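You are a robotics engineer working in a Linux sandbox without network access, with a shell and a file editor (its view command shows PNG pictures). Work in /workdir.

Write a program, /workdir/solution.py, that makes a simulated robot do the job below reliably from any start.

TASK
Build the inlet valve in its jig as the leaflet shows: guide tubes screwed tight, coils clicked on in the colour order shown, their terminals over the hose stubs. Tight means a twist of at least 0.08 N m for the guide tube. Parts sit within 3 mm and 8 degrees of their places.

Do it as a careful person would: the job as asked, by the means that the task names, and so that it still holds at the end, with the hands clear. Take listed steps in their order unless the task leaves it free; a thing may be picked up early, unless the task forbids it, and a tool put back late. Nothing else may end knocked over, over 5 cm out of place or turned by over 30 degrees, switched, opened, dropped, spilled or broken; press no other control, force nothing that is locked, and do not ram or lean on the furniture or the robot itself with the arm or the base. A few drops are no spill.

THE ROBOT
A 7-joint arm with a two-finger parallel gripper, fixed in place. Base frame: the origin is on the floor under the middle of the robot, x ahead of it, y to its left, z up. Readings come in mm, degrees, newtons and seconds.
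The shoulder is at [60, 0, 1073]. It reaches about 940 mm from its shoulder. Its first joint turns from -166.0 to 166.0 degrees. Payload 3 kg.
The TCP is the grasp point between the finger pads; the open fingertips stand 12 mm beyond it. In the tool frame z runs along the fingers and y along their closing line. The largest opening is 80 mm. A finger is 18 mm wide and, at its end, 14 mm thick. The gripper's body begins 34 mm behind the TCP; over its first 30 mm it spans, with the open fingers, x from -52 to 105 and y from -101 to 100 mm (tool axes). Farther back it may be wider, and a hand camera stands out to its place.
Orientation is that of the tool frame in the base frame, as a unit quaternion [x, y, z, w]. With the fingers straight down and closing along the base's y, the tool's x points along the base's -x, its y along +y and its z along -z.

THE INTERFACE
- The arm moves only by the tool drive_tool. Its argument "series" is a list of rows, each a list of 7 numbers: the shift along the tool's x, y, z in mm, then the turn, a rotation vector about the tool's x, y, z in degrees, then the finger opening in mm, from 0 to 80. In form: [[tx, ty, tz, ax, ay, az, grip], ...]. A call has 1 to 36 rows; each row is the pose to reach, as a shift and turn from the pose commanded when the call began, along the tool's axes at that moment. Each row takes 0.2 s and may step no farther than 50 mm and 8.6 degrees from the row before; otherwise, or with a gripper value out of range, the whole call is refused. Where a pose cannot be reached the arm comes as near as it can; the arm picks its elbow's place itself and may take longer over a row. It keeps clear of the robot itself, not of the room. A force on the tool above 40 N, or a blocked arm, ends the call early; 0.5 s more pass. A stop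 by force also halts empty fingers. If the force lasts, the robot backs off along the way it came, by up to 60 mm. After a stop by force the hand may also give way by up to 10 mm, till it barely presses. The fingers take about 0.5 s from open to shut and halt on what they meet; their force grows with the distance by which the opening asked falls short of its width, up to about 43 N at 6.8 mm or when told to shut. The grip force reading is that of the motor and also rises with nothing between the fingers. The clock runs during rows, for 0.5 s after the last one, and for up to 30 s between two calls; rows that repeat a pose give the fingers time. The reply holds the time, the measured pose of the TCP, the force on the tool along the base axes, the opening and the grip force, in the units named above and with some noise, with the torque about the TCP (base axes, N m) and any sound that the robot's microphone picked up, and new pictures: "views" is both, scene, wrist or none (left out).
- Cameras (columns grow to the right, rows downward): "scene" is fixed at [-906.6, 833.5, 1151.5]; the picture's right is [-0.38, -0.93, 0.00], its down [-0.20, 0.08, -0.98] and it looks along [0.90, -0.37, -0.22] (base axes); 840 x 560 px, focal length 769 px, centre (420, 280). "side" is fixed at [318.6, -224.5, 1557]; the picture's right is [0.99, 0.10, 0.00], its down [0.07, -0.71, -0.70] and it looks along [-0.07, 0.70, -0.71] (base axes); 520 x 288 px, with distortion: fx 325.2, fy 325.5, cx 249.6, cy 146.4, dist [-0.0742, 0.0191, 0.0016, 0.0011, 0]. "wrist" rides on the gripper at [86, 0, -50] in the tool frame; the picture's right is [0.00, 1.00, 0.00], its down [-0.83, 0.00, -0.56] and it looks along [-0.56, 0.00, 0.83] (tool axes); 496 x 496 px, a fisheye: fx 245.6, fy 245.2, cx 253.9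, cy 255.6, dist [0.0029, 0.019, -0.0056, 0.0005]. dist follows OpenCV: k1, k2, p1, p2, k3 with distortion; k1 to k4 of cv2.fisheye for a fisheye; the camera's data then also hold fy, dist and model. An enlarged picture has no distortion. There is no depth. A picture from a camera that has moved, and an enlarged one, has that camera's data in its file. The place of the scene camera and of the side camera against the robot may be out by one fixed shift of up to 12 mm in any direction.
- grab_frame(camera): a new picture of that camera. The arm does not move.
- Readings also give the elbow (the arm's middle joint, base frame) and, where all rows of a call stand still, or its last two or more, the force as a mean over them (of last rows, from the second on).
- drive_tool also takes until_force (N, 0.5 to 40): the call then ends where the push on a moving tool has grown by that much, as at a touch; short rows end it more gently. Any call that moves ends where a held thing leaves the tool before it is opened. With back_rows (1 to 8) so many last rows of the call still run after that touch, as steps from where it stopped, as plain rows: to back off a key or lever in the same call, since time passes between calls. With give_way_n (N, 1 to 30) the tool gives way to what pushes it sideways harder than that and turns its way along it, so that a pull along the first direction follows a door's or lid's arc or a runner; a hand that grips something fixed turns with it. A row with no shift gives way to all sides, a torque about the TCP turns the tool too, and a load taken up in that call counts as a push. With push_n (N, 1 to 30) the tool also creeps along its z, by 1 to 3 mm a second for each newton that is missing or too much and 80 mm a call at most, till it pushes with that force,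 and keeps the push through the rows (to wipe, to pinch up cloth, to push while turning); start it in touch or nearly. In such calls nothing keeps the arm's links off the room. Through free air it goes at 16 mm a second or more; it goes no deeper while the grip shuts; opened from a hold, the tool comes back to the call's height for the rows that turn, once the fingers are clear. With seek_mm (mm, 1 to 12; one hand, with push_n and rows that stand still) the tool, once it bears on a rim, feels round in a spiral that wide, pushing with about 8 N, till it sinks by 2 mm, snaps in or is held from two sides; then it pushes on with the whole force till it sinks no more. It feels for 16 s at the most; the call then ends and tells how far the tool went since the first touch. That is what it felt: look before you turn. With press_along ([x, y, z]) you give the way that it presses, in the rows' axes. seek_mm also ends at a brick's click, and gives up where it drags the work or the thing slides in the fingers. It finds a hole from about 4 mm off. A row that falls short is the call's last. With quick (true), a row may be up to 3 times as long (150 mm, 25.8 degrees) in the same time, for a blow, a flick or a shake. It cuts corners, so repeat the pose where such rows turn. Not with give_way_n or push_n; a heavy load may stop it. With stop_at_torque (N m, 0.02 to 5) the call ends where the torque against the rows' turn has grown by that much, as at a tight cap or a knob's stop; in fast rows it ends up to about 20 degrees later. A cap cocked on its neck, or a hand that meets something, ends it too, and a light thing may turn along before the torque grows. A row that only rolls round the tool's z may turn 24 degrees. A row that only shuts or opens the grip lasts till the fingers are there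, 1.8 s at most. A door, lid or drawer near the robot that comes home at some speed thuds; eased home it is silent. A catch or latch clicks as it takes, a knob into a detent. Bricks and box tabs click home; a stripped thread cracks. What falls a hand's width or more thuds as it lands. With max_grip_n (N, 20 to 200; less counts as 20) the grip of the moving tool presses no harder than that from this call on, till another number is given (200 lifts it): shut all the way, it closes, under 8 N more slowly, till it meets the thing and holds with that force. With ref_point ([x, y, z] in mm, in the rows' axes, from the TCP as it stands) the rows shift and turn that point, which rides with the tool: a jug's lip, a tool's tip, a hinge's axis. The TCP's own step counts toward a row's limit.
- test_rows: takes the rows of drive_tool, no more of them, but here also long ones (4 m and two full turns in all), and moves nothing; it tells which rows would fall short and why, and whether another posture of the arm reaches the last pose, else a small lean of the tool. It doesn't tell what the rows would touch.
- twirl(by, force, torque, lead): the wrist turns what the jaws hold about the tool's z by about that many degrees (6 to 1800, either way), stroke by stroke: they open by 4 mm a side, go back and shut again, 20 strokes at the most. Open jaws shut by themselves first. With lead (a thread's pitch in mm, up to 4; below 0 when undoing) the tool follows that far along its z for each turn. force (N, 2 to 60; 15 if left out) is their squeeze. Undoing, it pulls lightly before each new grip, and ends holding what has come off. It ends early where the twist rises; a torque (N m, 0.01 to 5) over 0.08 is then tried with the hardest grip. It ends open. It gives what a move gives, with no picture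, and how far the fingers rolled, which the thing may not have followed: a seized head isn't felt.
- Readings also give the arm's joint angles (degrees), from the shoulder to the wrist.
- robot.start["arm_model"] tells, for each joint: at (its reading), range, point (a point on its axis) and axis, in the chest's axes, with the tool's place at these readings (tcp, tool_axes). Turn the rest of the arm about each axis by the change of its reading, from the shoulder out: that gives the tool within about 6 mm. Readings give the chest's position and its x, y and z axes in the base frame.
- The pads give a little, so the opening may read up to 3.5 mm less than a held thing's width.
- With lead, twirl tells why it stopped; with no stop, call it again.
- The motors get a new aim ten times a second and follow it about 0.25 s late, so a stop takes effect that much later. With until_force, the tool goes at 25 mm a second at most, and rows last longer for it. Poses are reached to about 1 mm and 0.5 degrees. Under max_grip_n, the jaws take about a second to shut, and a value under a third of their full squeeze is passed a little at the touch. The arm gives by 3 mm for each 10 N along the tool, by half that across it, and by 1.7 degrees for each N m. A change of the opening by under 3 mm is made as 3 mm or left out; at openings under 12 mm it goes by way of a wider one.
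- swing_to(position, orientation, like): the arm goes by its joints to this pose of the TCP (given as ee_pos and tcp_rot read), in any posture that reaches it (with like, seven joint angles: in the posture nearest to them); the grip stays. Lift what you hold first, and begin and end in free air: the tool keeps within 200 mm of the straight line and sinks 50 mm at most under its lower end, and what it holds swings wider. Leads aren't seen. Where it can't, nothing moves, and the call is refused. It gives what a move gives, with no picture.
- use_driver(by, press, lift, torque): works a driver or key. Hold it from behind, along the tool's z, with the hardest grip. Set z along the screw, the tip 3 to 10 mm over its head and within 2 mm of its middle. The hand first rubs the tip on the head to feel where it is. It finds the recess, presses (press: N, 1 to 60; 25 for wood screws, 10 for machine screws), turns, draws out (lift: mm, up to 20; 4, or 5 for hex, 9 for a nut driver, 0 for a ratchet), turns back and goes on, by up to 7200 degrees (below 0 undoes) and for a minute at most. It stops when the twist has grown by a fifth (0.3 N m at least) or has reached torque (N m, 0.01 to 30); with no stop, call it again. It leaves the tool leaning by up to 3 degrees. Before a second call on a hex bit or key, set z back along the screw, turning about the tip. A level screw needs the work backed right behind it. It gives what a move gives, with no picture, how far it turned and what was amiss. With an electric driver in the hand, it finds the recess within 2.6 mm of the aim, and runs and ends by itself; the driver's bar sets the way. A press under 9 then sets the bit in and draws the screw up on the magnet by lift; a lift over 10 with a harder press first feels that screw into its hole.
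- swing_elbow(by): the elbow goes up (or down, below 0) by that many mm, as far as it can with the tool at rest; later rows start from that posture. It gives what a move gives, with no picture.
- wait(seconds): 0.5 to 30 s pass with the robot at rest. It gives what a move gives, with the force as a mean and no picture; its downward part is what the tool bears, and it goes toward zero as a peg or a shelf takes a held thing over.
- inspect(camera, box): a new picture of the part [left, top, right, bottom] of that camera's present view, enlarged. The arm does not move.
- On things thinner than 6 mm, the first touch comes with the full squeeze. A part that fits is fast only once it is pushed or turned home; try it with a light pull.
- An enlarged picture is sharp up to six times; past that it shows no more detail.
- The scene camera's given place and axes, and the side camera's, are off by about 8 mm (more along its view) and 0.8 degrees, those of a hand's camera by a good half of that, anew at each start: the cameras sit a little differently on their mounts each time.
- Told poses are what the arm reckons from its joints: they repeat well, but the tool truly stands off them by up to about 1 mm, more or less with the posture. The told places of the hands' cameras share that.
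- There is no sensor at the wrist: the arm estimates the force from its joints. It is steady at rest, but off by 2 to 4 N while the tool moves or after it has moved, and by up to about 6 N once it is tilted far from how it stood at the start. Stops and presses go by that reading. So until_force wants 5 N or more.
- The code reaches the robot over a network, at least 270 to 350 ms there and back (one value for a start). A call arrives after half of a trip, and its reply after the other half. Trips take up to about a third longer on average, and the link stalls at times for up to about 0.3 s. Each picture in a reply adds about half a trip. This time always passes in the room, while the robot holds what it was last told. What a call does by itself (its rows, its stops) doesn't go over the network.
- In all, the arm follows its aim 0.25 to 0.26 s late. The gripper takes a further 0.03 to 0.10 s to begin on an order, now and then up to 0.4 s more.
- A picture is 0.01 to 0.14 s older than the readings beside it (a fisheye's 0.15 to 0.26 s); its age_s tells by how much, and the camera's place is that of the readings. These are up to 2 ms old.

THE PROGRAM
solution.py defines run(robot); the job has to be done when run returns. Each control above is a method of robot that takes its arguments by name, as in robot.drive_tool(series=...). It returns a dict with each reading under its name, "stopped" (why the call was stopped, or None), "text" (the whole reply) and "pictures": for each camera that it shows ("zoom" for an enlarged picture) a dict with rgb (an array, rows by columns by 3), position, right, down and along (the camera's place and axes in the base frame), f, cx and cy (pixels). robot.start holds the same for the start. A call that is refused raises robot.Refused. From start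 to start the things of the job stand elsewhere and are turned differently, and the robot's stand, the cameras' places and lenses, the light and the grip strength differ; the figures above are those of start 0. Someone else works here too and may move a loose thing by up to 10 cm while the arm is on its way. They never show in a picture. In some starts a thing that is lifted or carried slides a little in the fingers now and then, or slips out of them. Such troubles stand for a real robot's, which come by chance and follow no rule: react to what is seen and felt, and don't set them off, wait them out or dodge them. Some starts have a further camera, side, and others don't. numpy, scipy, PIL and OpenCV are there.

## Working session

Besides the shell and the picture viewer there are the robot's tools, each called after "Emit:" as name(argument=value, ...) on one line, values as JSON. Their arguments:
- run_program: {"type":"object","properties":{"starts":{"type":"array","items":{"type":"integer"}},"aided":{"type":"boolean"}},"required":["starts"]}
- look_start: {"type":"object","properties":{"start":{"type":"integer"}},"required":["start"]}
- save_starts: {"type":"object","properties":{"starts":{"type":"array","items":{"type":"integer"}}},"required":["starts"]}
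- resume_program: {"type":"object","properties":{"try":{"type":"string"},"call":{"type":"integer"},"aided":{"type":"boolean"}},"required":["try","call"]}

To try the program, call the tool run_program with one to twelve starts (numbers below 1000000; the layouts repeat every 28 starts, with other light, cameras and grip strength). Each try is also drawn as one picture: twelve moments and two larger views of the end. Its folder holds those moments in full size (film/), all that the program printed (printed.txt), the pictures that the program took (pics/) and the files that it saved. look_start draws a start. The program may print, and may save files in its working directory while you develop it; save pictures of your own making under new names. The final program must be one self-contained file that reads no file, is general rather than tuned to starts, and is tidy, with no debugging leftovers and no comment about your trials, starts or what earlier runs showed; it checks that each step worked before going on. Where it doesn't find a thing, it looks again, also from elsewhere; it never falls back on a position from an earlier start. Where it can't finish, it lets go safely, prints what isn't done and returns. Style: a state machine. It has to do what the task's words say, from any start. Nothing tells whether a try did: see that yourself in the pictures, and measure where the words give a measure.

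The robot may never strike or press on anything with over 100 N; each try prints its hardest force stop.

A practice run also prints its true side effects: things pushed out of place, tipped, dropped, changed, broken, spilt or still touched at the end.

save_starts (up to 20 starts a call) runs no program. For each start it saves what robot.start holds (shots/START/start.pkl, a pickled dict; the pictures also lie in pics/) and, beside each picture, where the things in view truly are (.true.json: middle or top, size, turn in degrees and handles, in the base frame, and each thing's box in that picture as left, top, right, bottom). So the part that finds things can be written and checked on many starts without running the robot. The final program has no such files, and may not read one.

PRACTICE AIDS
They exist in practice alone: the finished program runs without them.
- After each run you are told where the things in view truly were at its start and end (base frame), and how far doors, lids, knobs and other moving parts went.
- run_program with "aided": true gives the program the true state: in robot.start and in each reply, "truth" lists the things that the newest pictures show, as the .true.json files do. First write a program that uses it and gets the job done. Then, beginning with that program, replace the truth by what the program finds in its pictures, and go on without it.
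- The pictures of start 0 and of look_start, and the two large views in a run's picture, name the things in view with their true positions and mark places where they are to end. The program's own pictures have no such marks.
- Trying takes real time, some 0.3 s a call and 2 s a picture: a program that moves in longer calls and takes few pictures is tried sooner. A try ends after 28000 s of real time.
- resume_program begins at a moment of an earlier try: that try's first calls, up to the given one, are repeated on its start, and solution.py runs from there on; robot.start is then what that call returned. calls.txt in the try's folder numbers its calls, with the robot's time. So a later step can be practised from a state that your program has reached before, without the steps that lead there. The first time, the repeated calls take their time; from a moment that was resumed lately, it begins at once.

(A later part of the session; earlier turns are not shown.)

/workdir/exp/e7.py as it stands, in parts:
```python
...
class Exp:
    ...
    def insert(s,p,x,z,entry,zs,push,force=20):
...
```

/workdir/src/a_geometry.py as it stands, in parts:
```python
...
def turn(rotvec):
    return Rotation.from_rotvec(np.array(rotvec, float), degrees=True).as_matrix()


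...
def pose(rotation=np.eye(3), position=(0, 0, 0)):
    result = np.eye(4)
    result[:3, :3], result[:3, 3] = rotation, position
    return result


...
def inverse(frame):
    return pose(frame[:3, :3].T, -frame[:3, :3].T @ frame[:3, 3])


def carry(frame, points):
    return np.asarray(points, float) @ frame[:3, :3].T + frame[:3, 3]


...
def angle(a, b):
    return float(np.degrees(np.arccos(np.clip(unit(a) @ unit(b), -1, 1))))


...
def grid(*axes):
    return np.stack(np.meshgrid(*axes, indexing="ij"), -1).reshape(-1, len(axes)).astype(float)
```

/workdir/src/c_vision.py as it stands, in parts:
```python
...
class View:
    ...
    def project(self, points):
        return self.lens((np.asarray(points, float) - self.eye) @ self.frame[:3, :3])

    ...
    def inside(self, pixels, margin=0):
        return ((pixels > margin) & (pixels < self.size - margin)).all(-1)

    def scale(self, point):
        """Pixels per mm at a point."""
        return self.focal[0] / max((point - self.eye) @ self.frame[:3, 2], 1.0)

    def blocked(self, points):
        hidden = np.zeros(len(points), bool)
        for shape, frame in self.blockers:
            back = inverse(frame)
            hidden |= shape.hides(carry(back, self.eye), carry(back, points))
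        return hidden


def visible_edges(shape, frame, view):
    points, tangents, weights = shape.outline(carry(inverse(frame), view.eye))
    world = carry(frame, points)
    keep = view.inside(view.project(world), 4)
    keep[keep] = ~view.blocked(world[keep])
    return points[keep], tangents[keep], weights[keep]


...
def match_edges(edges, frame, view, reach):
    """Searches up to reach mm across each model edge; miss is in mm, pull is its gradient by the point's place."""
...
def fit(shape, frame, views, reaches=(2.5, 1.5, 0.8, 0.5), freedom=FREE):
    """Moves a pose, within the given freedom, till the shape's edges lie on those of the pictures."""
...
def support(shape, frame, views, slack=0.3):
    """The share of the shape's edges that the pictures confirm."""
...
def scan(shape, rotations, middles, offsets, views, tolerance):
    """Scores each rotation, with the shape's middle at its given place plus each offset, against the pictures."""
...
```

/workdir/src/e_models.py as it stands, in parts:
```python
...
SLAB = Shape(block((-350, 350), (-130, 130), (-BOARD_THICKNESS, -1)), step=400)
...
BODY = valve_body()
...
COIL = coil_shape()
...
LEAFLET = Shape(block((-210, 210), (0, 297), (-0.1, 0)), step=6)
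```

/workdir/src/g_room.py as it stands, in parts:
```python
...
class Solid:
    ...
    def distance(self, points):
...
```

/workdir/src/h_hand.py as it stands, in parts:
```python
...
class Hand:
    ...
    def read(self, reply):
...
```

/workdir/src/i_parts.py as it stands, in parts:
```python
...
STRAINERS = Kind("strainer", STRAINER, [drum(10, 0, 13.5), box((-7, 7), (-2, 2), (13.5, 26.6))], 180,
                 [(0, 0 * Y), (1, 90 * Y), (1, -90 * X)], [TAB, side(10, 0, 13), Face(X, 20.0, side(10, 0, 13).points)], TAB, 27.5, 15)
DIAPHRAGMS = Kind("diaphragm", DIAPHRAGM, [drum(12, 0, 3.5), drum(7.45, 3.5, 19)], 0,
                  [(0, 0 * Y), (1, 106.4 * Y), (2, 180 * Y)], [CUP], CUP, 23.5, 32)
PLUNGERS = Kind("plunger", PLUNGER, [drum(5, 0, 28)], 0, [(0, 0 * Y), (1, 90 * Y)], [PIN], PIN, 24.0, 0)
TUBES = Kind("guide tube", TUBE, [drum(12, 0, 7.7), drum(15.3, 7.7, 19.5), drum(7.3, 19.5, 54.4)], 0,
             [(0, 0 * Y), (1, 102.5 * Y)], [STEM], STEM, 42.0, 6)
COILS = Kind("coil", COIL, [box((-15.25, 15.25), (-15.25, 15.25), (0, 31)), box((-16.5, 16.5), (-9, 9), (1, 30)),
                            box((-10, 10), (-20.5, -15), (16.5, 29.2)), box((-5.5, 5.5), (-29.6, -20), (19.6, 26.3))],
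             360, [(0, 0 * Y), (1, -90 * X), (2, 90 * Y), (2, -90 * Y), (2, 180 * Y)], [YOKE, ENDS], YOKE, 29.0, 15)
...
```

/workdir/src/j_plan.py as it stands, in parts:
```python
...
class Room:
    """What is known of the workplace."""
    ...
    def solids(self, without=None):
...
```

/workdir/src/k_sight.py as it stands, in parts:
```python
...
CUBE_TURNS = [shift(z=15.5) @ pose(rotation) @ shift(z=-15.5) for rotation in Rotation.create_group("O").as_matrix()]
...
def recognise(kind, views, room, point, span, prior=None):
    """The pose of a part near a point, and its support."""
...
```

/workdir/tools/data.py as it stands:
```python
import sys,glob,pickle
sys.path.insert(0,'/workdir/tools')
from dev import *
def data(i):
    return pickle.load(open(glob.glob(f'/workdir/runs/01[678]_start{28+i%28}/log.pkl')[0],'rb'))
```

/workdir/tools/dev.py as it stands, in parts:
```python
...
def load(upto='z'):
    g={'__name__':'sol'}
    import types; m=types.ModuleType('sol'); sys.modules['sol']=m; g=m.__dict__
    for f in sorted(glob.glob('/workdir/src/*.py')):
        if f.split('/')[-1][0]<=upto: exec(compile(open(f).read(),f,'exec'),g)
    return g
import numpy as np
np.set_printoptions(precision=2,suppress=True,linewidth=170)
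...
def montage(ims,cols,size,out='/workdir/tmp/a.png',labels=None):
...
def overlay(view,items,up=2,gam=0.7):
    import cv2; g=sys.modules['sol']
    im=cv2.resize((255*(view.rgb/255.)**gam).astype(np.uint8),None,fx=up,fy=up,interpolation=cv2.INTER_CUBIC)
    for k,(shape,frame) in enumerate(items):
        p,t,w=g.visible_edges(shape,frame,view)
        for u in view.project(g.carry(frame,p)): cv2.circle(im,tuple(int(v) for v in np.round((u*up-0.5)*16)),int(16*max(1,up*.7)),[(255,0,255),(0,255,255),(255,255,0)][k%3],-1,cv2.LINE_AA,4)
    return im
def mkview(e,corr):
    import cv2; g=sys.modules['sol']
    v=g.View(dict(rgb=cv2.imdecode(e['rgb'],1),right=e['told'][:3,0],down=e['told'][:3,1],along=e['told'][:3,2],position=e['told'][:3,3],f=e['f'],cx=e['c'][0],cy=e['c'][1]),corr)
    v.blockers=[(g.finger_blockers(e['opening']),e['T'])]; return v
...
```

View /workdir/tmp/a.png

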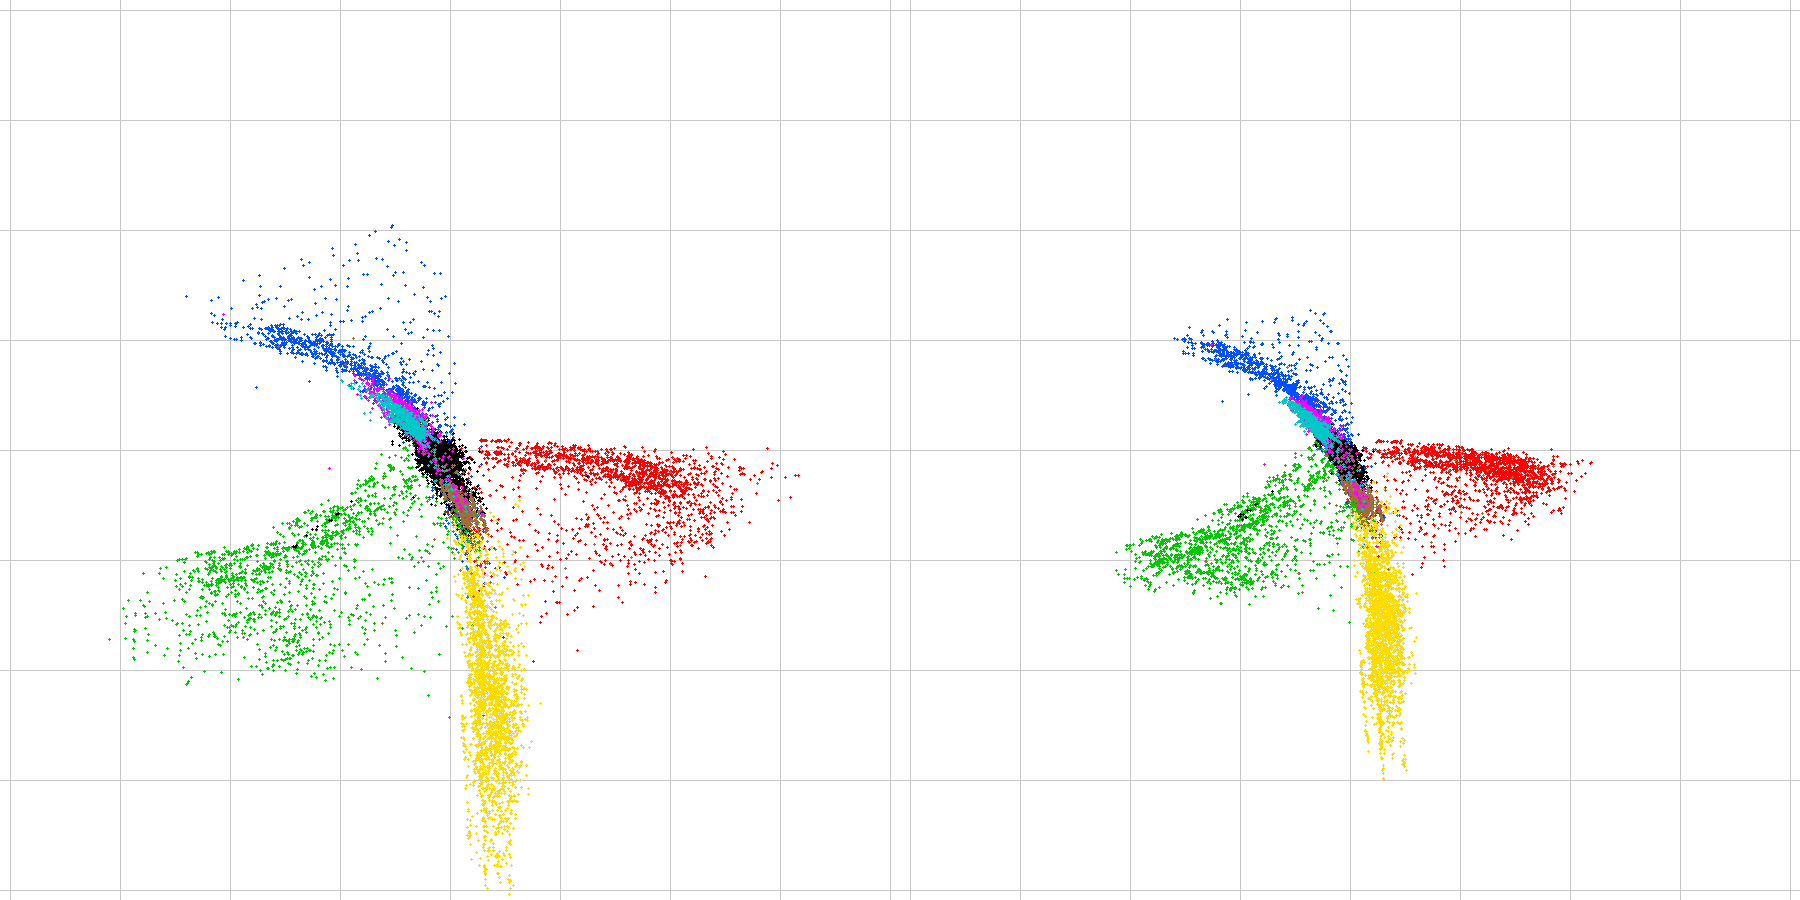

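```bash
cd /workdir; cat > tmp/d1.py <<'E'
import sys; sys.path.insert(0,'tools')
from data import *; globals().update(load())
KINDS={'strainer':STRAINERS,'diaphragm':DIAPHRAGMS,'plunger':PLUNGERS,'tube':TUBES,'coil':COILS}
PATCH=60
def sweep(kind,views,room,spots,nv=3,tol=1.6,step=2.5):
    found=[]
    steps=np.arange(-PATCH/2+step/2,PATCH/2,step); offsets=grid(steps,steps,[0])@room.board[:3,:3].T
    for spot in spots:
        corners=spot+offsets[[0,len(steps)-1,-len(steps),-1,len(offsets)//2+len(steps)//2]]
        good=[]
        for v in views:
            P=np.r_[corners,corners+20*Z]
            if v.inside(v.project(P),5).all():
                hid=v.blocked(P+3*Z).mean()
                if hid<.5: good.append((hid*3-v.scale(spot)+angle(v.eye-spot,Z)/100,len(good),v))
        good=[g[2] for g in sorted(good)[:nv]]
        if len(good)<2: print('few',carry(inverse(room.board),spot),len(good)); 
        if not good: continue
        rotations,middles=[],[]
        for floor in np.unique(room.floor(spot+offsets*1.3)):
            for _,rest in kind.rests:
                plain = not kind.period and abs(rest[2, 2]) > 0.99
                for yaw in [0] if plain else range(0,360,12):
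                    rotations.append(turn(Z*yaw)@rest[:3,:3]); middles.append([*spot[:2],floor+carry(rest,kind.shape.middle)[2]])
        rotations,middles=np.array(rotations),np.array(middles)
        sc=scan(kind.shape,rotations,middles,offsets,good,tol)
        for _ in range(3):
            r,o=np.unravel_index(sc.argmax(),sc.shape)
            found.append((sc[r,o],pose(rotations[r], middles[r] + offsets[o] - rotations[r] @ kind.shape.middle),good))
            sc[:,np.linalg.norm(offsets-offsets[o],axis=1)<12]=0
    found.sort(key=lambda f:-f[0]); keep=[]
    for f in found:
        m=carry(f[1],kind.shape.middle)
        if all(np.linalg.norm((m-carry(k[1],kind.shape.middle))[:2])>12 for k in keep): keep.append(f)
        if len(keep)>=14: break
    return keep
def what(D,m):
    ds=[np.linalg.norm((np.array(t['centre'])+D['bias']-m)[:2]) for t in D['truth']]; k=np.argmin(ds)
    b=carry(inverse(D['B']),m)
    return f"{D['truth'][k]['name'][:9]}:{ds[k]:.0f}" if ds[k]<30 else f"({b[0]:.0f},{b[1]:.0f})"
if __name__=='__main__':
  for i in map(int,sys.argv[1:]):
    D=data(i); room=Room(D['B']); room.leaflet=D['L']
    views=[mkview(e,D['correction']) for e in D['log'] if e['tag'].startswith('tile')]
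    for v in views: v.blockers+=[(BODY,room.body),(SLAB,room.board),(LEAFLET,room.leaflet)]
    spots=carry(room.board,grid(np.arange(-390,391,60),np.arange(-165,166,60)+10,[0]))
    print('==',i)
    for n in ('diaphragm','plunger','tube'):
        t=time.time(); c=sweep(KINDS[n],views,room,spots)
        print(n,round(time.time()-t,1),'s',' '.join(f"{s:.2f} {what(D,carry(f,KINDS[n].shape.middle))}|" for s,f,_ in c[:9]))
E
python3 tmp/d1.py 2 3 4 | awk '!s[$0]++'
```

```text
(no output)
```

```bash
cd /workdir; python3 - <<'E'
import re
s=open('tmp/d1.py').read()
s=s.replace("from data import *; globals().update(load())","from data import *; globals().update({k:v for k,v in load().items() if k!='__name__'})")
open('tmp/d1.py','w').write(s)
s=open('tools/dev.py').read()
s=s.replace("    return g\nimport numpy","    return {k:v for k,v in g.items() if not k.startswith('__')}\nimport numpy")
open('tools/dev.py','w').write(s)
E
python3 tmp/d1.py 2 3 4 | awk '!s[$0]++'
```

```text
== 2
diaphragm 3.8 s 0.85 diaphragm:0| 0.83 diaphragm:2| 0.82 diaphragm:3| 0.72 guide tub:14| 0.66 inlet str:2| 0.63 inlet val:29| 0.63 (69,-4)| 0.63 (71,-19)| 0.62 (301,141)|
plunger 1.5 s 0.80 plunger:1| 0.78 plunger:2| 0.75 (-299,-121)| 0.72 guide tub:12| 0.72 (101,-29)| 0.72 (-271,-119)| 0.71 inlet val:28| 0.70 plunger:2| 0.69 (-286,-119)|
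tube 1.7 s 0.78 guide tub:2| 0.67 guide tub:2| 0.64 guide tub:2| 0.56 (74,-24)| 0.55 guide tub:20| 0.55 guide tub:14| 0.55 guide tub:15| 0.54 guide tub:27| 0.54 (79,1)|
== 3
diaphragm 4.0 s 0.82 diaphragm:3| 0.81 diaphragm:1| 0.78 diaphragm:2| 0.72 inlet str:5| 0.66 guide tub:14| 0.66 guide tub:9| 0.66 (-301,-126)| 0.63 (-314,-126)| 0.62 (394,79)|
plunger 1.3 s 0.85 plunger:3| 0.78 (-299,-121)| 0.76 (-274,-119)| 0.76 plunger:1| 0.71 (-286,-119)| 0.71 guide tub:7| 0.71 (99,1)| 0.71 (1,31)| 0.70 guide tub:14|
tube 1.5 s 0.71 guide tub:3| 0.62 guide tub:3| 0.61 guide tub:1| 0.59 guide tub:20| 0.58 guide tub:16| 0.57 guide tub:14| 0.55 blue coil:3| 0.54 guide tub:24| 0.54 guide tub:29|
== 4
diaphragm 3.4 s 0.83 diaphragm:1| 0.83 diaphragm:1| 0.70 diaphragm:1| 0.67 inlet val:27| 0.66 guide tub:13| 0.65 guide tub:15| 0.64 guide tub:17| 0.63 inlet val:26| 0.63 (79,-4)|
plunger 1.3 s 0.77 (-296,-119)| 0.76 plunger:1| 0.75 (-271,-119)| 0.75 guide tub:13| 0.74 (1,31)| 0.72 (84,-29)| 0.71 (-321,-119)| 0.71 guide tub:14| 0.71 (-284,-119)|
tube 1.3 s 0.78 guide tub:0| 0.78 guide tub:1| 0.76 guide tub:1| 0.58 guide tub:18| 0.57 (41,-4)| 0.57 guide tub:15| 0.56 guide tub:22| 0.55 guide tub:13| 0.55 diaphragm:1|
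```

```bash
cd /workdir; cat > tmp/r1.py <<'E'
import sys; sys.path.insert(0,'tools')
from data import *; globals().update(load())
KINDS={'strainer':STRAINERS,'diaphragm':DIAPHRAGMS,'plunger':PLUNGERS,'tube':TUBES,'coil':COILS}
out={}
for i in map(int,sys.argv[2:]):
    D=data(i); room=Room(D['B']); room.leaflet=D['L']; rng=np.random.default_rng(i)
    for j,t in enumerate(D['truth']):
        ks=[k for n,k in KINDS.items() if n in t['name']]
        if not ks: continue
        k=ks[0]
        views=[mkview(e,D['correction']) for e in D['log'] if e['tag']==f'part {j}']
        for v in views: v.blockers+=[(BODY,room.body),(SLAB,room.board)]
        c=np.array(t['centre'])+D['bias']; t0=time.time()
        F,s=recognise(k,views,room,c+np.r_[rng.uniform(-4,4,2),0],8)
        m=carry(F,k.shape.middle); low=min(f.distance(carry(F,k.shape.corners)).min() for f in room.solids()[:2])
        out[i,j]=dict(F=F,s=s,kind=k.name,err=m-c,tilt=angle(F[:3,2],Z),true=t,low=low,dt=time.time()-t0,each=[support(k.shape,F,[v]) for v in views])
pickle.dump(out,open(sys.argv[1],'wb'))
E
export OMP_NUM_THREADS=1 OPENBLAS_NUM_THREADS=1; (python3 tmp/r1.py tmp/ra.pkl $(seq 0 13) & python3 tmp/r1.py tmp/rb.pkl $(seq 14 27); wait); cat > tmp/r2.py <<'E'
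import sys; sys.path.insert(0,'tools')
from data import *; globals().update(load())
o={**pickle.load(open('tmp/ra.pkl','rb')),**pickle.load(open('tmp/rb.pkl','rb'))}
for k in ('strainer','diaphragm','plunger','guide tube','coil'):
    R=[(key,r) for key,r in o.items() if r['kind']==k]
    s=np.array([r['s'] for _,r in R]); e=np.array([r['err'] for _,r in R])
    print(k,len(R),'support pct',np.percentile(s,[0,5,25,50,100]),'err med',np.median(e,0),'dt',np.mean([r['dt'] for _,r in R]).round(1),'low',np.percentile([r['low'] for _,r in R],[0,5,50,95,100]))
    for key,r in R:
        bad=np.linalg.norm(r['err'][:2])>(2.5 if k!='coil' else 3.5) or abs(r['tilt']-r['true']['tilt'])>5 or r['s']<.5 or abs(r['low'])>1.8
        if bad: print('  ',key,round(r['s'],2),np.array(r['each']),r['err'],'tilt',round(r['tilt']),r['true']['tilt'],'low',round(r['low'],1))
E
python3 tmp/r2.py
```

```text
strainer 28 support pct [0.54 0.67 0.7  0.73 0.81] err med [-0.06 -0.05  0.2 ] dt 0.3 low [-0.49 -0.11  0.55  1.22  1.59]
diaphragm 84 support pct [0.47 0.59 0.68 0.75 0.84] err med [-0.22  0.13 -0.9 ] dt 0.3 low [-1.35 -0.79  0.07  0.84  1.09]
   (10, 0) 0.47 [0.86 0.03] [-0.42  0.2  -0.52] tilt 0 0 low 1.1
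plunger 84 support pct [0.6  0.63 0.74 0.81 0.93] err med [-0.15  0.12 -0.57] dt 0.2 low [-1.13 -0.77 -0.    0.86  1.58]
guide tube 84 support pct [0.14 0.41 0.52 0.58 0.71] err med [-0.25 -0.02 -0.72] dt 0.7 low [-6.59 -1.37  0.19  0.98  1.97]
   (0, 9) 0.39 [0.34 0.44] [-0.99 -0.5  -1.52] tilt 80 79 low -0.3
   (1, 7) 0.5 [0.43 0.56] [-0.56 -0.6   0.61] tilt 72 76 low 0.7
   (2, 9) 0.42 [0.47 0.34] [-0.03  0.22 -0.61] tilt 102 102 low 0.3
   (3, 9) 0.42 [0.43 0.42] [ 0.81 -1.3  -0.23] tilt 78 79 low 0.2
   (5, 9) 0.43 [0.36 0.47] [-0.56  1.28 -1.16] tilt 102 102 low 0.8
   (7, 7) 0.46 [0.49 0.44] [-0.42  2.53 -1.35] tilt 132 126 low -3.0
   (7, 9) 0.46 [0.59 0.34] [-0.77  1.83  0.37] tilt 76 77 low -0.3
   (7, 11) 0.41 [0.35 0.46] [-1.37  0.72 -0.98] tilt 131 126 low -2.3
   (11, 7) 0.36 [0.44 0.27] [-0.37  1.94 -4.73] tilt 73 83 low -6.6
   (13, 7) 0.53 [0.55 0.48] [ 0.05 -0.71  2.23] tilt 102 102 low 2.0
   (14, 9) 0.47 [0.4  0.58] [-0.74  0.46  0.05] tilt 103 102 low 1.0
   (15, 7) 0.49 [0.54 0.42] [ 0.57  0.04 -0.75] tilt 102 102 low 0.2
   (17, 9) 0.5 [0.48 0.41] [ 0.95 -0.58  0.22] tilt 102 102 low -0.1
   (20, 9) 0.14 [0.12 0.16] [ -2.99 -11.09   7.61] tilt 158 102 low -6.1
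   (20, 11) 0.48 [0.52 0.39] [ 0.68 -0.54 -0.02] tilt 102 102 low 0.9
   (21, 9) 0.5 [0.47 0.52] [ 0.15 -0.83  0.26] tilt 102 102 low 0.8
   (21, 11) 0.5 [0.45 0.48] [-0.3   0.93  1.1 ] tilt 102 102 low 1.6
   (25, 11) 0.38 [0.34 0.42] [-1.03  0.33  1.42] tilt 74 82 low 0.1
   (26, 9) 0.47 [0.4  0.55] [-0.62  0.18 -0.19] tilt 102 102 low 0.7
coil 84 support pct [0.47 0.55 0.61 0.63 0.75] err med [-0.24  0.32 -0.26] dt 1.0 low [-14.25  -1.29  -0.2    0.49   0.84]
   (0, 12) 0.61 [0.59 0.63] [0.77 0.11 0.8 ] tilt 128 52 low -7.9
   (5, 10) 0.47 [0.55 0.4 ] [ -0.58   0.98 -15.45] tilt 88 90 low -14.3
   (8, 12) 0.53 [0.5  0.54] [ 1.08  0.5  -0.15] tilt 180 0 low 0.5
   (12, 12) 0.58 [0.62 0.54] [-0.89  0.77  0.09] tilt 128 52 low -8.5
   (18, 8) 0.58 [0.62 0.49] [1.03 1.27 0.82] tilt 180 0 low 0.2
   (21, 8) 0.69 [0.71 0.65] [-8.32 11.74 -0.01] tilt 180 0 low -0.3
   (22, 10) 0.65 [0.61 0.7 ] [10.6  -7.74 -6.15] tilt 156 24 low 0.4
   (26, 10) 0.62 [0.64 0.61] [-0.27  1.17  0.44] tilt 127 52 low -8.4
   (27, 12) 0.61 [0.61 0.6 ] [-0.05  0.76  0.14] tilt 180 0 low -0.0
```

```bash
cd /workdir; cat > tmp/r3.py <<'E'
import sys; sys.path.insert(0,'tools')
from data import *; globals().update(load())
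KINDS={k.name:k for k in (STRAINERS,DIAPHRAGMS,PLUNGERS,TUBES,COILS)}
o={**pickle.load(open('tmp/ra.pkl','rb')),**pickle.load(open('tmp/rb.pkl','rb'))}
ims=[];lab=[]
gam=float(sys.argv[1])
for a in sys.argv[2:]:
    i,j=map(int,a.split(',')); D=data(i); r=o[i,j]
    for e in D['log']:
        if e['tag']==f'part {j}':
            v=mkview(e,D['correction']); v.blockers+=[(BODY,D['B']),(SLAB,D['B'])]
            ims.append(overlay(v,[(KINDS[r['kind']].shape,r['F'])],1,gam)); lab.append(a)
montage(ims,4,496,labels=lab)
E
python3 tmp/r3.py .6 0,12 5,10 8,12 18,8 21,8 22,10
```

```text
(no output)
```

View /workdir/tmp/a.png

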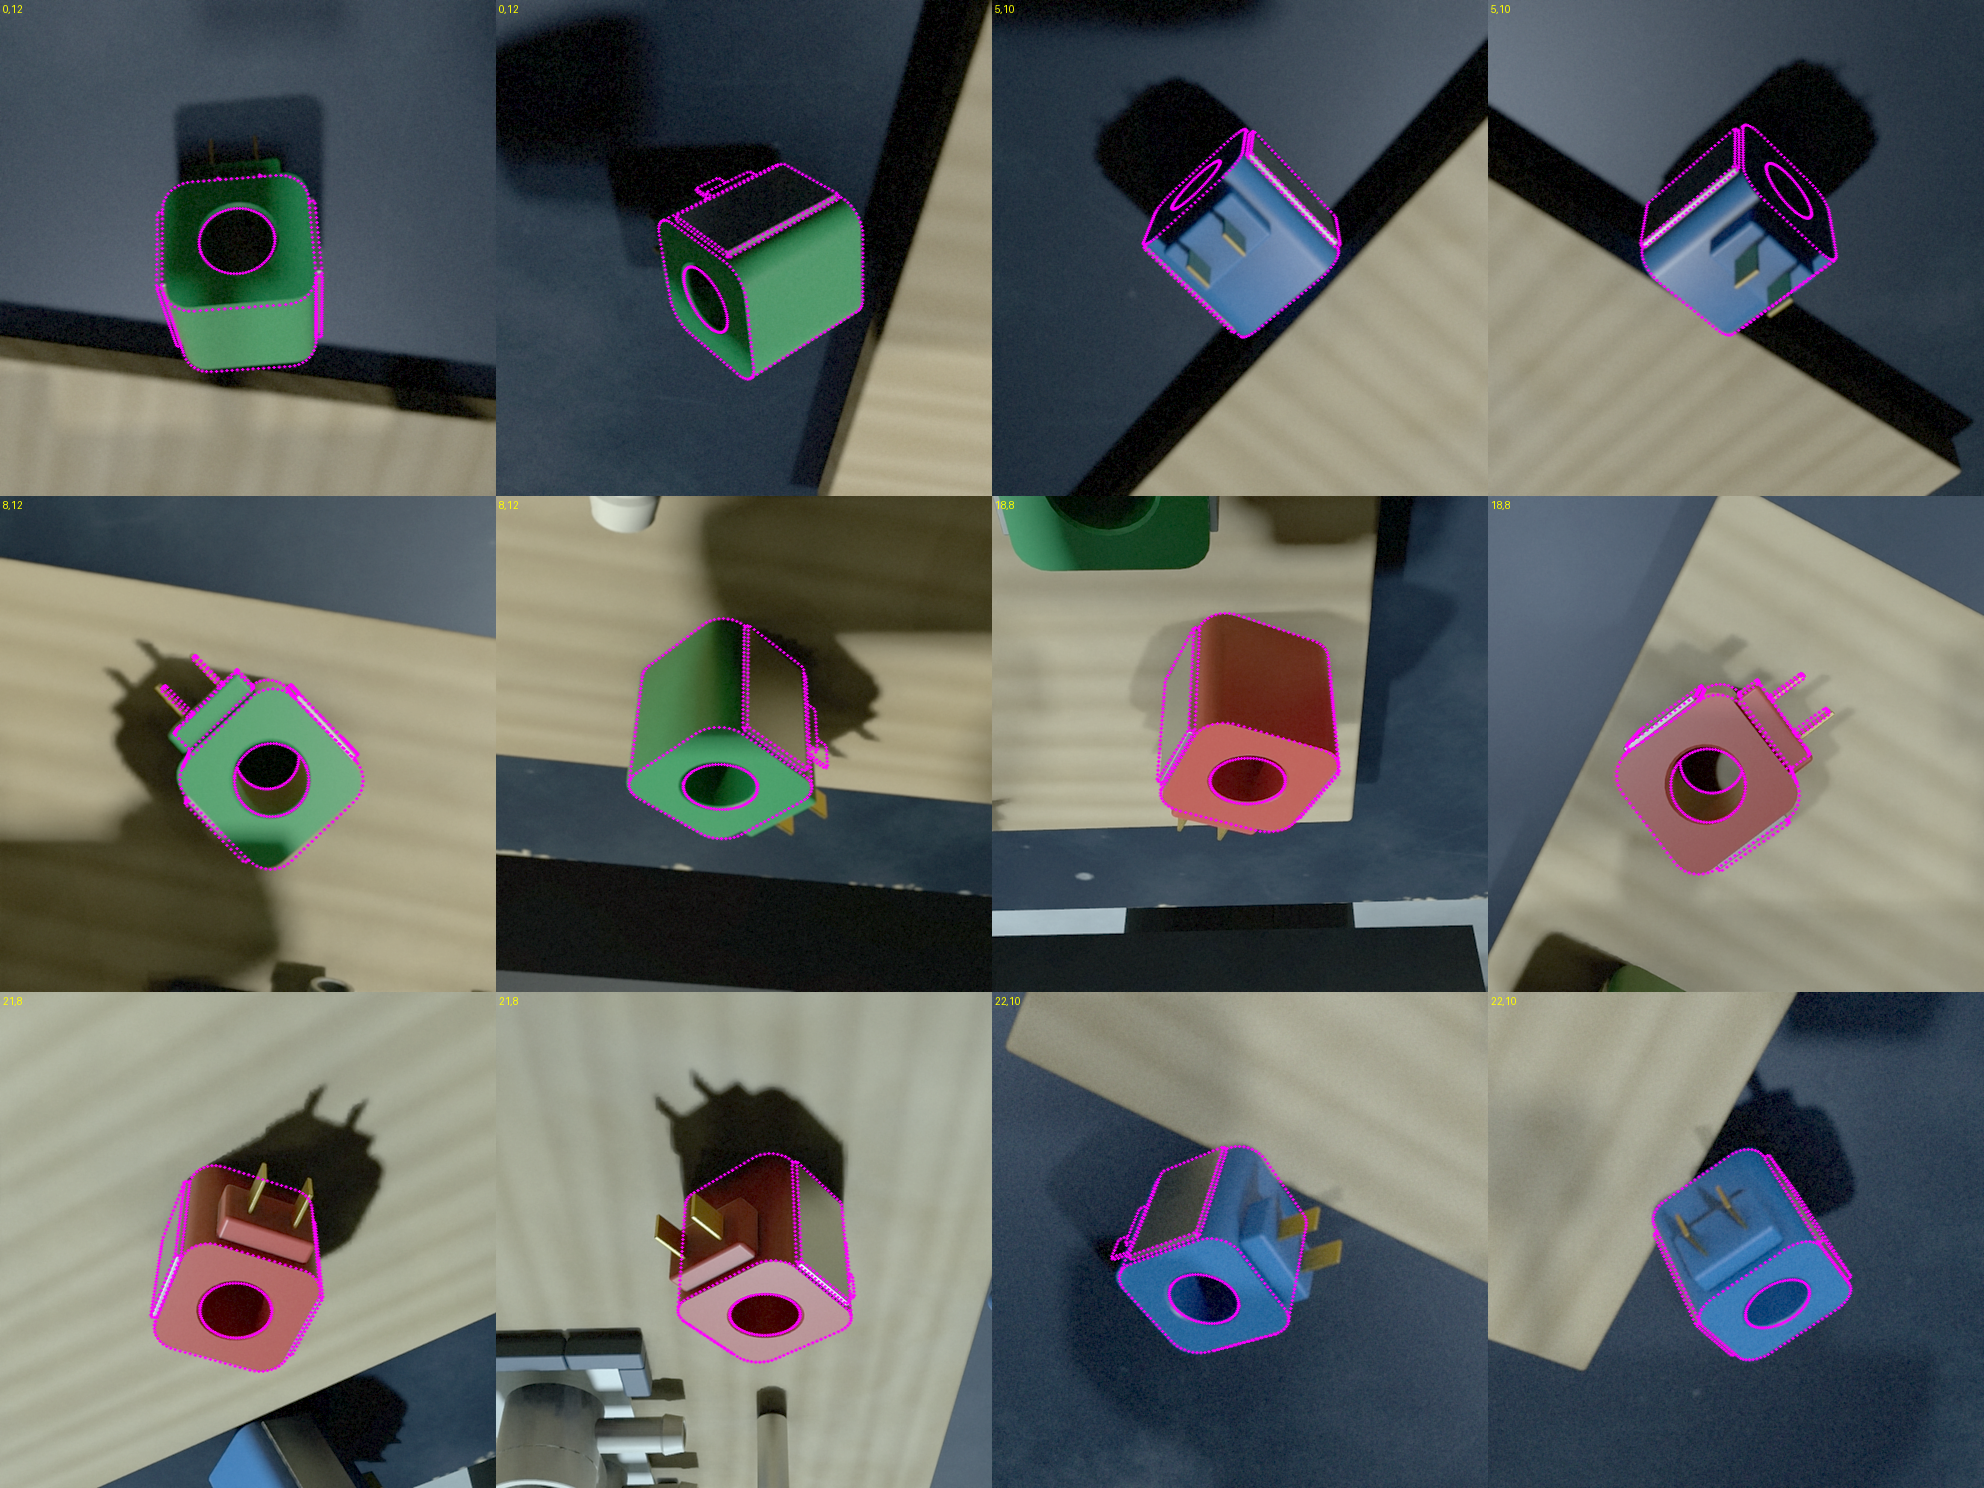

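```bash
cd /workdir; cat > tmp/r4.py <<'E'
import sys; sys.path.insert(0,'tools')
from data import *; globals().update(load())
o={**pickle.load(open('tmp/ra.pkl','rb')),**pickle.load(open('tmp/rb.pkl','rb'))}
def tally(shape, frame, views, slack=0.3):
    found = total = 0.0
    for view in views:
        edges = visible_edges(shape, frame, view)
        if len(edges[0]):
            near = max(slack, 1.0 / view.scale(frame[:3, 3]))
            matches = match_edges(edges, frame, view, near)
            found += (matches.weights * matches.trust * np.exp(-0.5 * (matches.miss / near) ** 2)).sum()
            total += matches.weights.sum()
    return found,total
res={}
for i in range(28):
    D=data(i); room=Room(D['B'])
    for (a,j),r in o.items():
        if a!=i or r['kind']!='coil': continue
        views=[mkview(e,D['correction']) for e in D['log'] if e['tag']==f'part {j}']
        for v in views: v.blockers+=[(BODY,room.body),(SLAB,room.board)]
        c=np.array(r['true']['centre'])+D['bias']
        H=[r['F']@T for T in CUBE_TURNS]
        err=np.array([np.linalg.norm(carry(F,COIL.middle)-c)+abs(angle(F[:3,2],Z)-r['true']['tilt'])/10 for F in H])
        low=np.array([min(f.distance(carry(F,COIL.corners)).min() for f in room.solids()[:2]) for F in H])
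        res[i,j]=dict(H=H,err=err,low=low,t={s:np.array([tally(COIL,F,views,s) for F in H]) for s in (.3,.6)})
pickle.dump(res,open('tmp/r4.pkl','wb'))
E
python3 tmp/r4.py; python3 - <<'E'
import pickle,numpy as np
np.set_printoptions(precision=1,suppress=True,linewidth=170)
res=pickle.load(open('/workdir/tmp/r4.pkl','rb'))
for s in (.3,.6):
  for c in (0,.1,.2,.3,.4):
    m=[]
    for k,r in res.items():
        ev=r['t'][s][:,0]-c*r['t'][s][:,1]-200*(r['low']<-4); ok=r['err']<r['err'].min()+1.5
        m.append((ev[ok].max()-ev[~ok].max(),k))
    m.sort(); print(s,c,[(round(a),k) for a,k in m[:8]],np.median([a for a,k in m]).round())
print([(k,r['err'].min().round(1)) for k,r in res.items() if r['err'].min()>2.5])
E
```

```text
0.3 0 [(-26, (12, 12)), (-24, (8, 12)), (-19, (18, 8)), (14, (27, 12)), (30, (26, 12)), (34, (26, 10)), (36, (7, 10)), (38, (11, 12))] 105.0
0.3 0.1 [(-29, (8, 12)), (-24, (18, 8)), (1, (12, 12)), (9, (27, 12)), (37, (11, 12)), (41, (26, 12)), (43, (7, 10)), (48, (15, 10))] 102.0
0.3 0.2 [(-33, (8, 12)), (-28, (18, 8)), (-4, (27, 12)), (28, (12, 12)), (30, (11, 12)), (41, (15, 10)), (43, (13, 8)), (50, (7, 10))] 95.0
0.3 0.3 [(-38, (8, 12)), (-33, (18, 8)), (-16, (27, 12)), (22, (11, 12)), (35, (15, 10)), (37, (13, 8)), (49, (22, 10)), (51, (2, 10))] 84.0
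0.3 0.4 [(-43, (8, 12)), (-38, (18, 8)), (-29, (27, 12)), (15, (11, 12)), (21, (22, 10)), (28, (15, 10)), (31, (13, 8)), (39, (27, 8))] 78.0
0.6 0 [(-39, (12, 12)), (-5, (18, 8)), (4, (8, 12)), (22, (27, 12)), (28, (26, 12)), (38, (20, 10)), (39, (7, 10)), (42, (26, 10))] 134.0
0.6 0.1 [(-12, (12, 12)), (-10, (18, 8)), (-1, (8, 12)), (29, (27, 12)), (39, (26, 12)), (45, (7, 10)), (48, (20, 10)), (61, (26, 10))] 128.0
0.6 0.2 [(-15, (18, 8)), (-5, (8, 12)), (15, (12, 12)), (16, (27, 12)), (50, (26, 12)), (52, (7, 10)), (58, (20, 10)), (61, (15, 10))] 122.0
0.6 0.3 [(-19, (18, 8)), (-10, (8, 12)), (4, (27, 12)), (42, (12, 12)), (54, (15, 10)), (58, (11, 12)), (59, (7, 10)), (61, (26, 12))] 117.0
0.6 0.4 [(-24, (18, 8)), (-15, (8, 12)), (-9, (27, 12)), (47, (15, 10)), (51, (11, 12)), (56, (13, 8)), (60, (20, 10)), (65, (7, 10))] 114.0
[]
```

```bash
cd /workdir; cat > tmp/r5.py <<'E'
import sys; sys.path.insert(0,'tools')
from data import *; globals().update(load())
res=pickle.load(open('tmp/r4.pkl','rb'))
ims=[];lab=[]
for a in sys.argv[1:]:
    i,j=map(int,a.split(',')); D=data(i); r=res[i,j]; F=r['H'][r['err'].argmin()]
    views=[mkview(e,D['correction']) for e in D['log'] if e['tag']==f'part {j}']
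    F=fit(COIL,F,views,(1.2,.7,.5))
    for v in views:
        im=overlay(v,[(COIL,F)],3,.7); u=(v.project(carry(F,[0,-18,21]))*3).astype(int); ims.append(np.ascontiguousarray(im[max(u[1]-300,0):u[1]+300,max(u[0]-300,0):u[0]+300])); lab.append(a)
montage(ims,4,496,labels=lab)
E
sed -i 's/int(16\*max(1,up\*.7))/int(16*min(1.5,max(1,up*.7)))/' tools/dev.py; python3 tmp/r5.py 8,12 18,8 21,8 22,10 27,12 5,10
```

```text
(no output)
```

View /workdir/tmp/a.png

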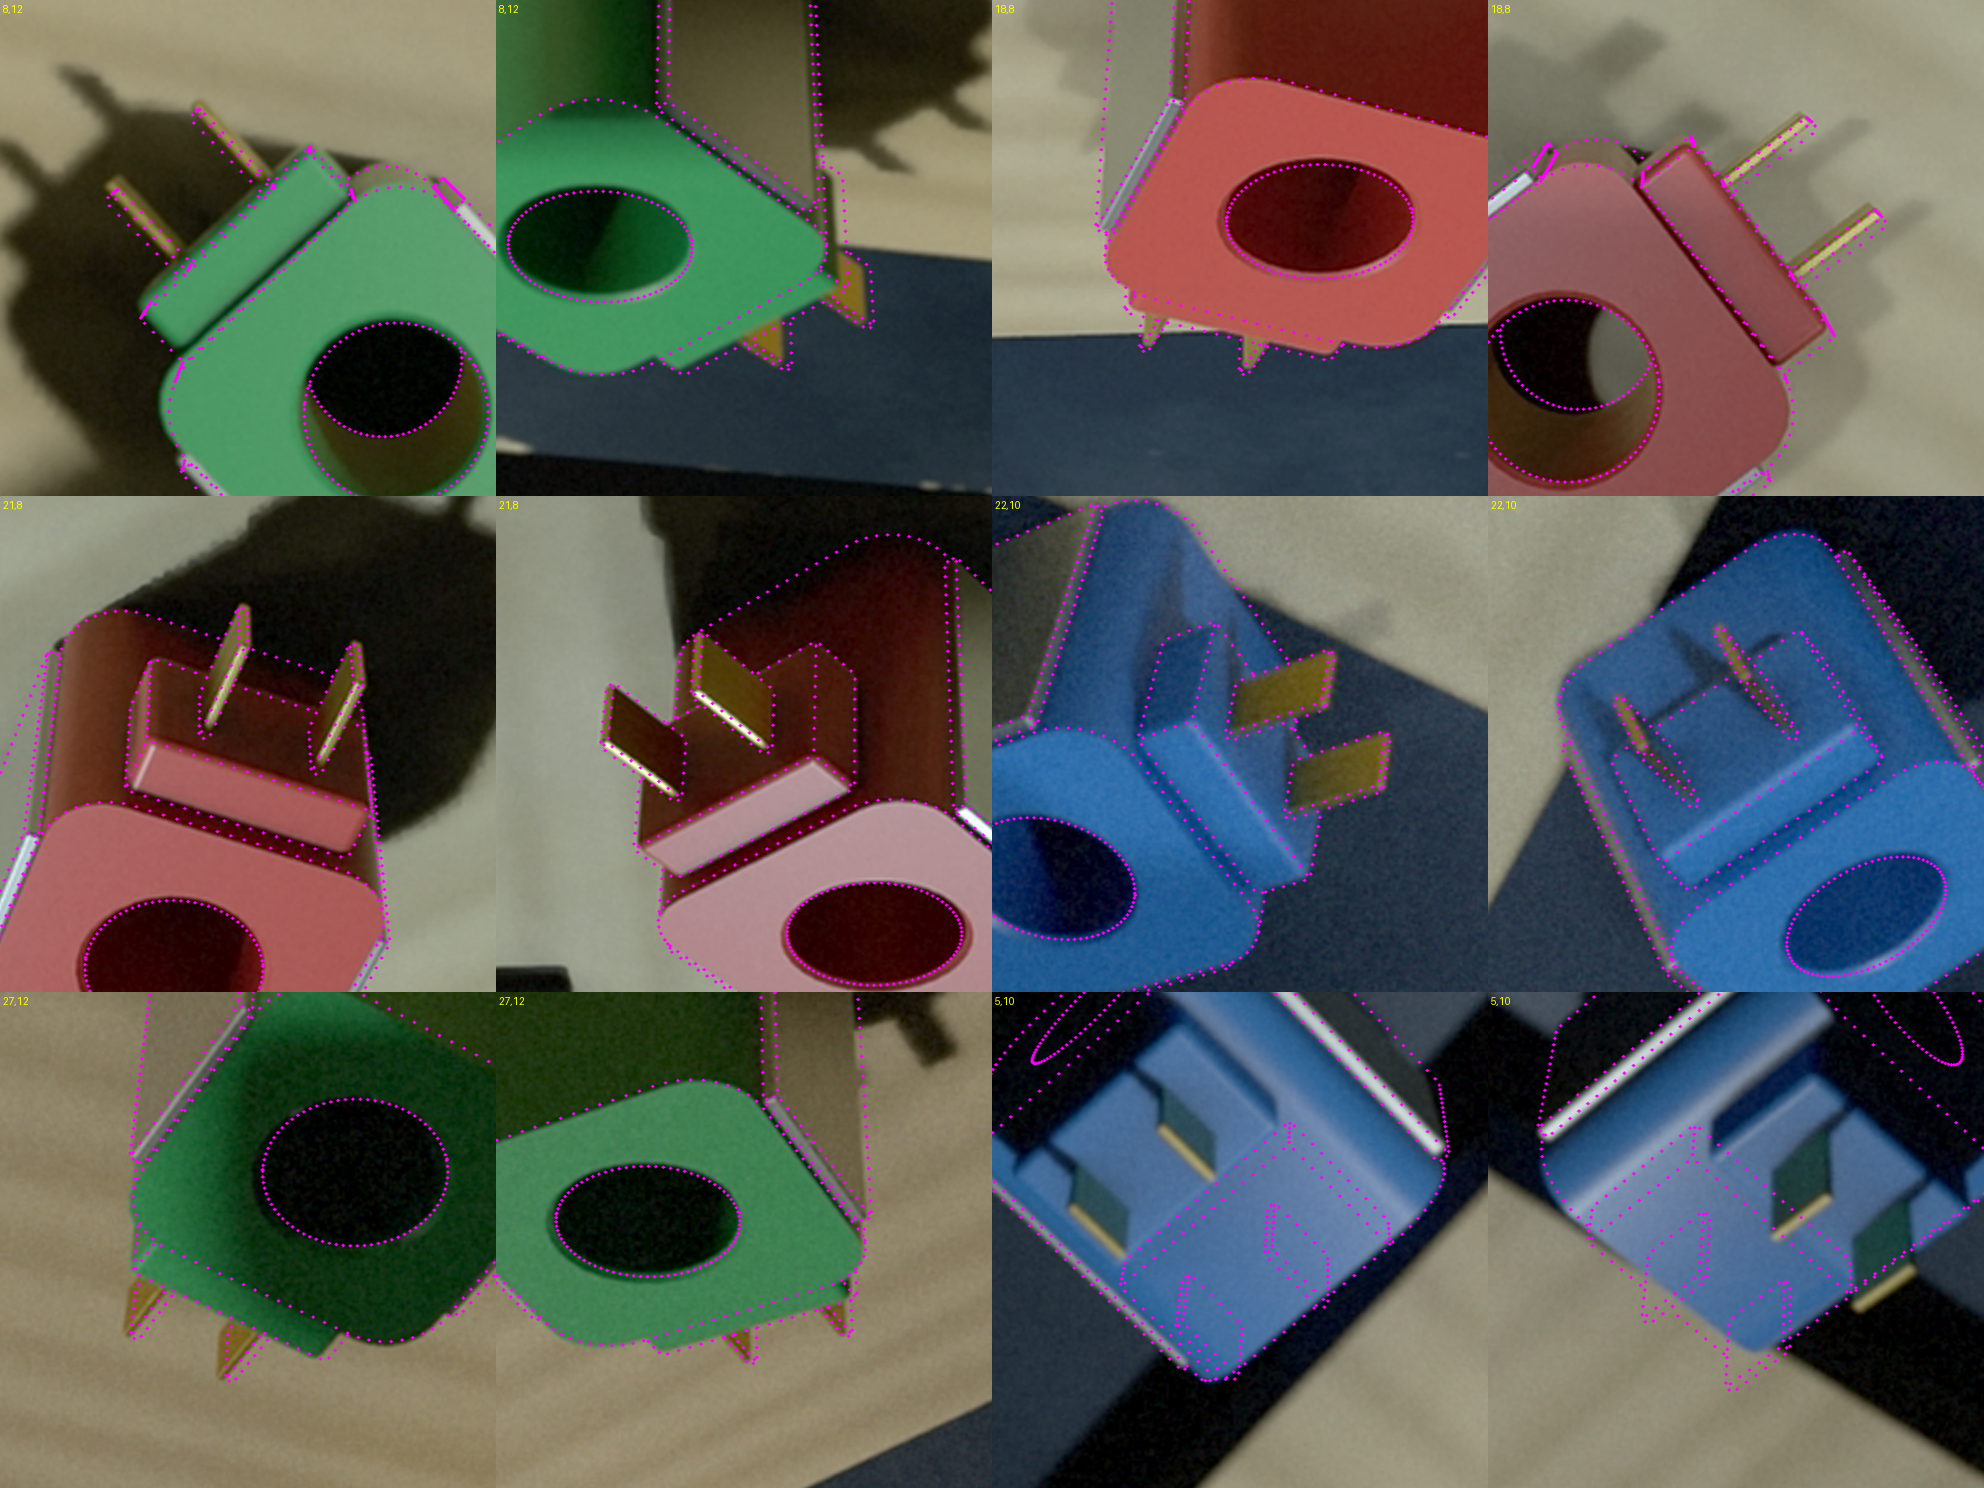

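```bash
cd /workdir; python3 tmp/r3.py .45 7,7 7,11 11,7 25,11 1,7 0,9
```

```text
(no output)
```

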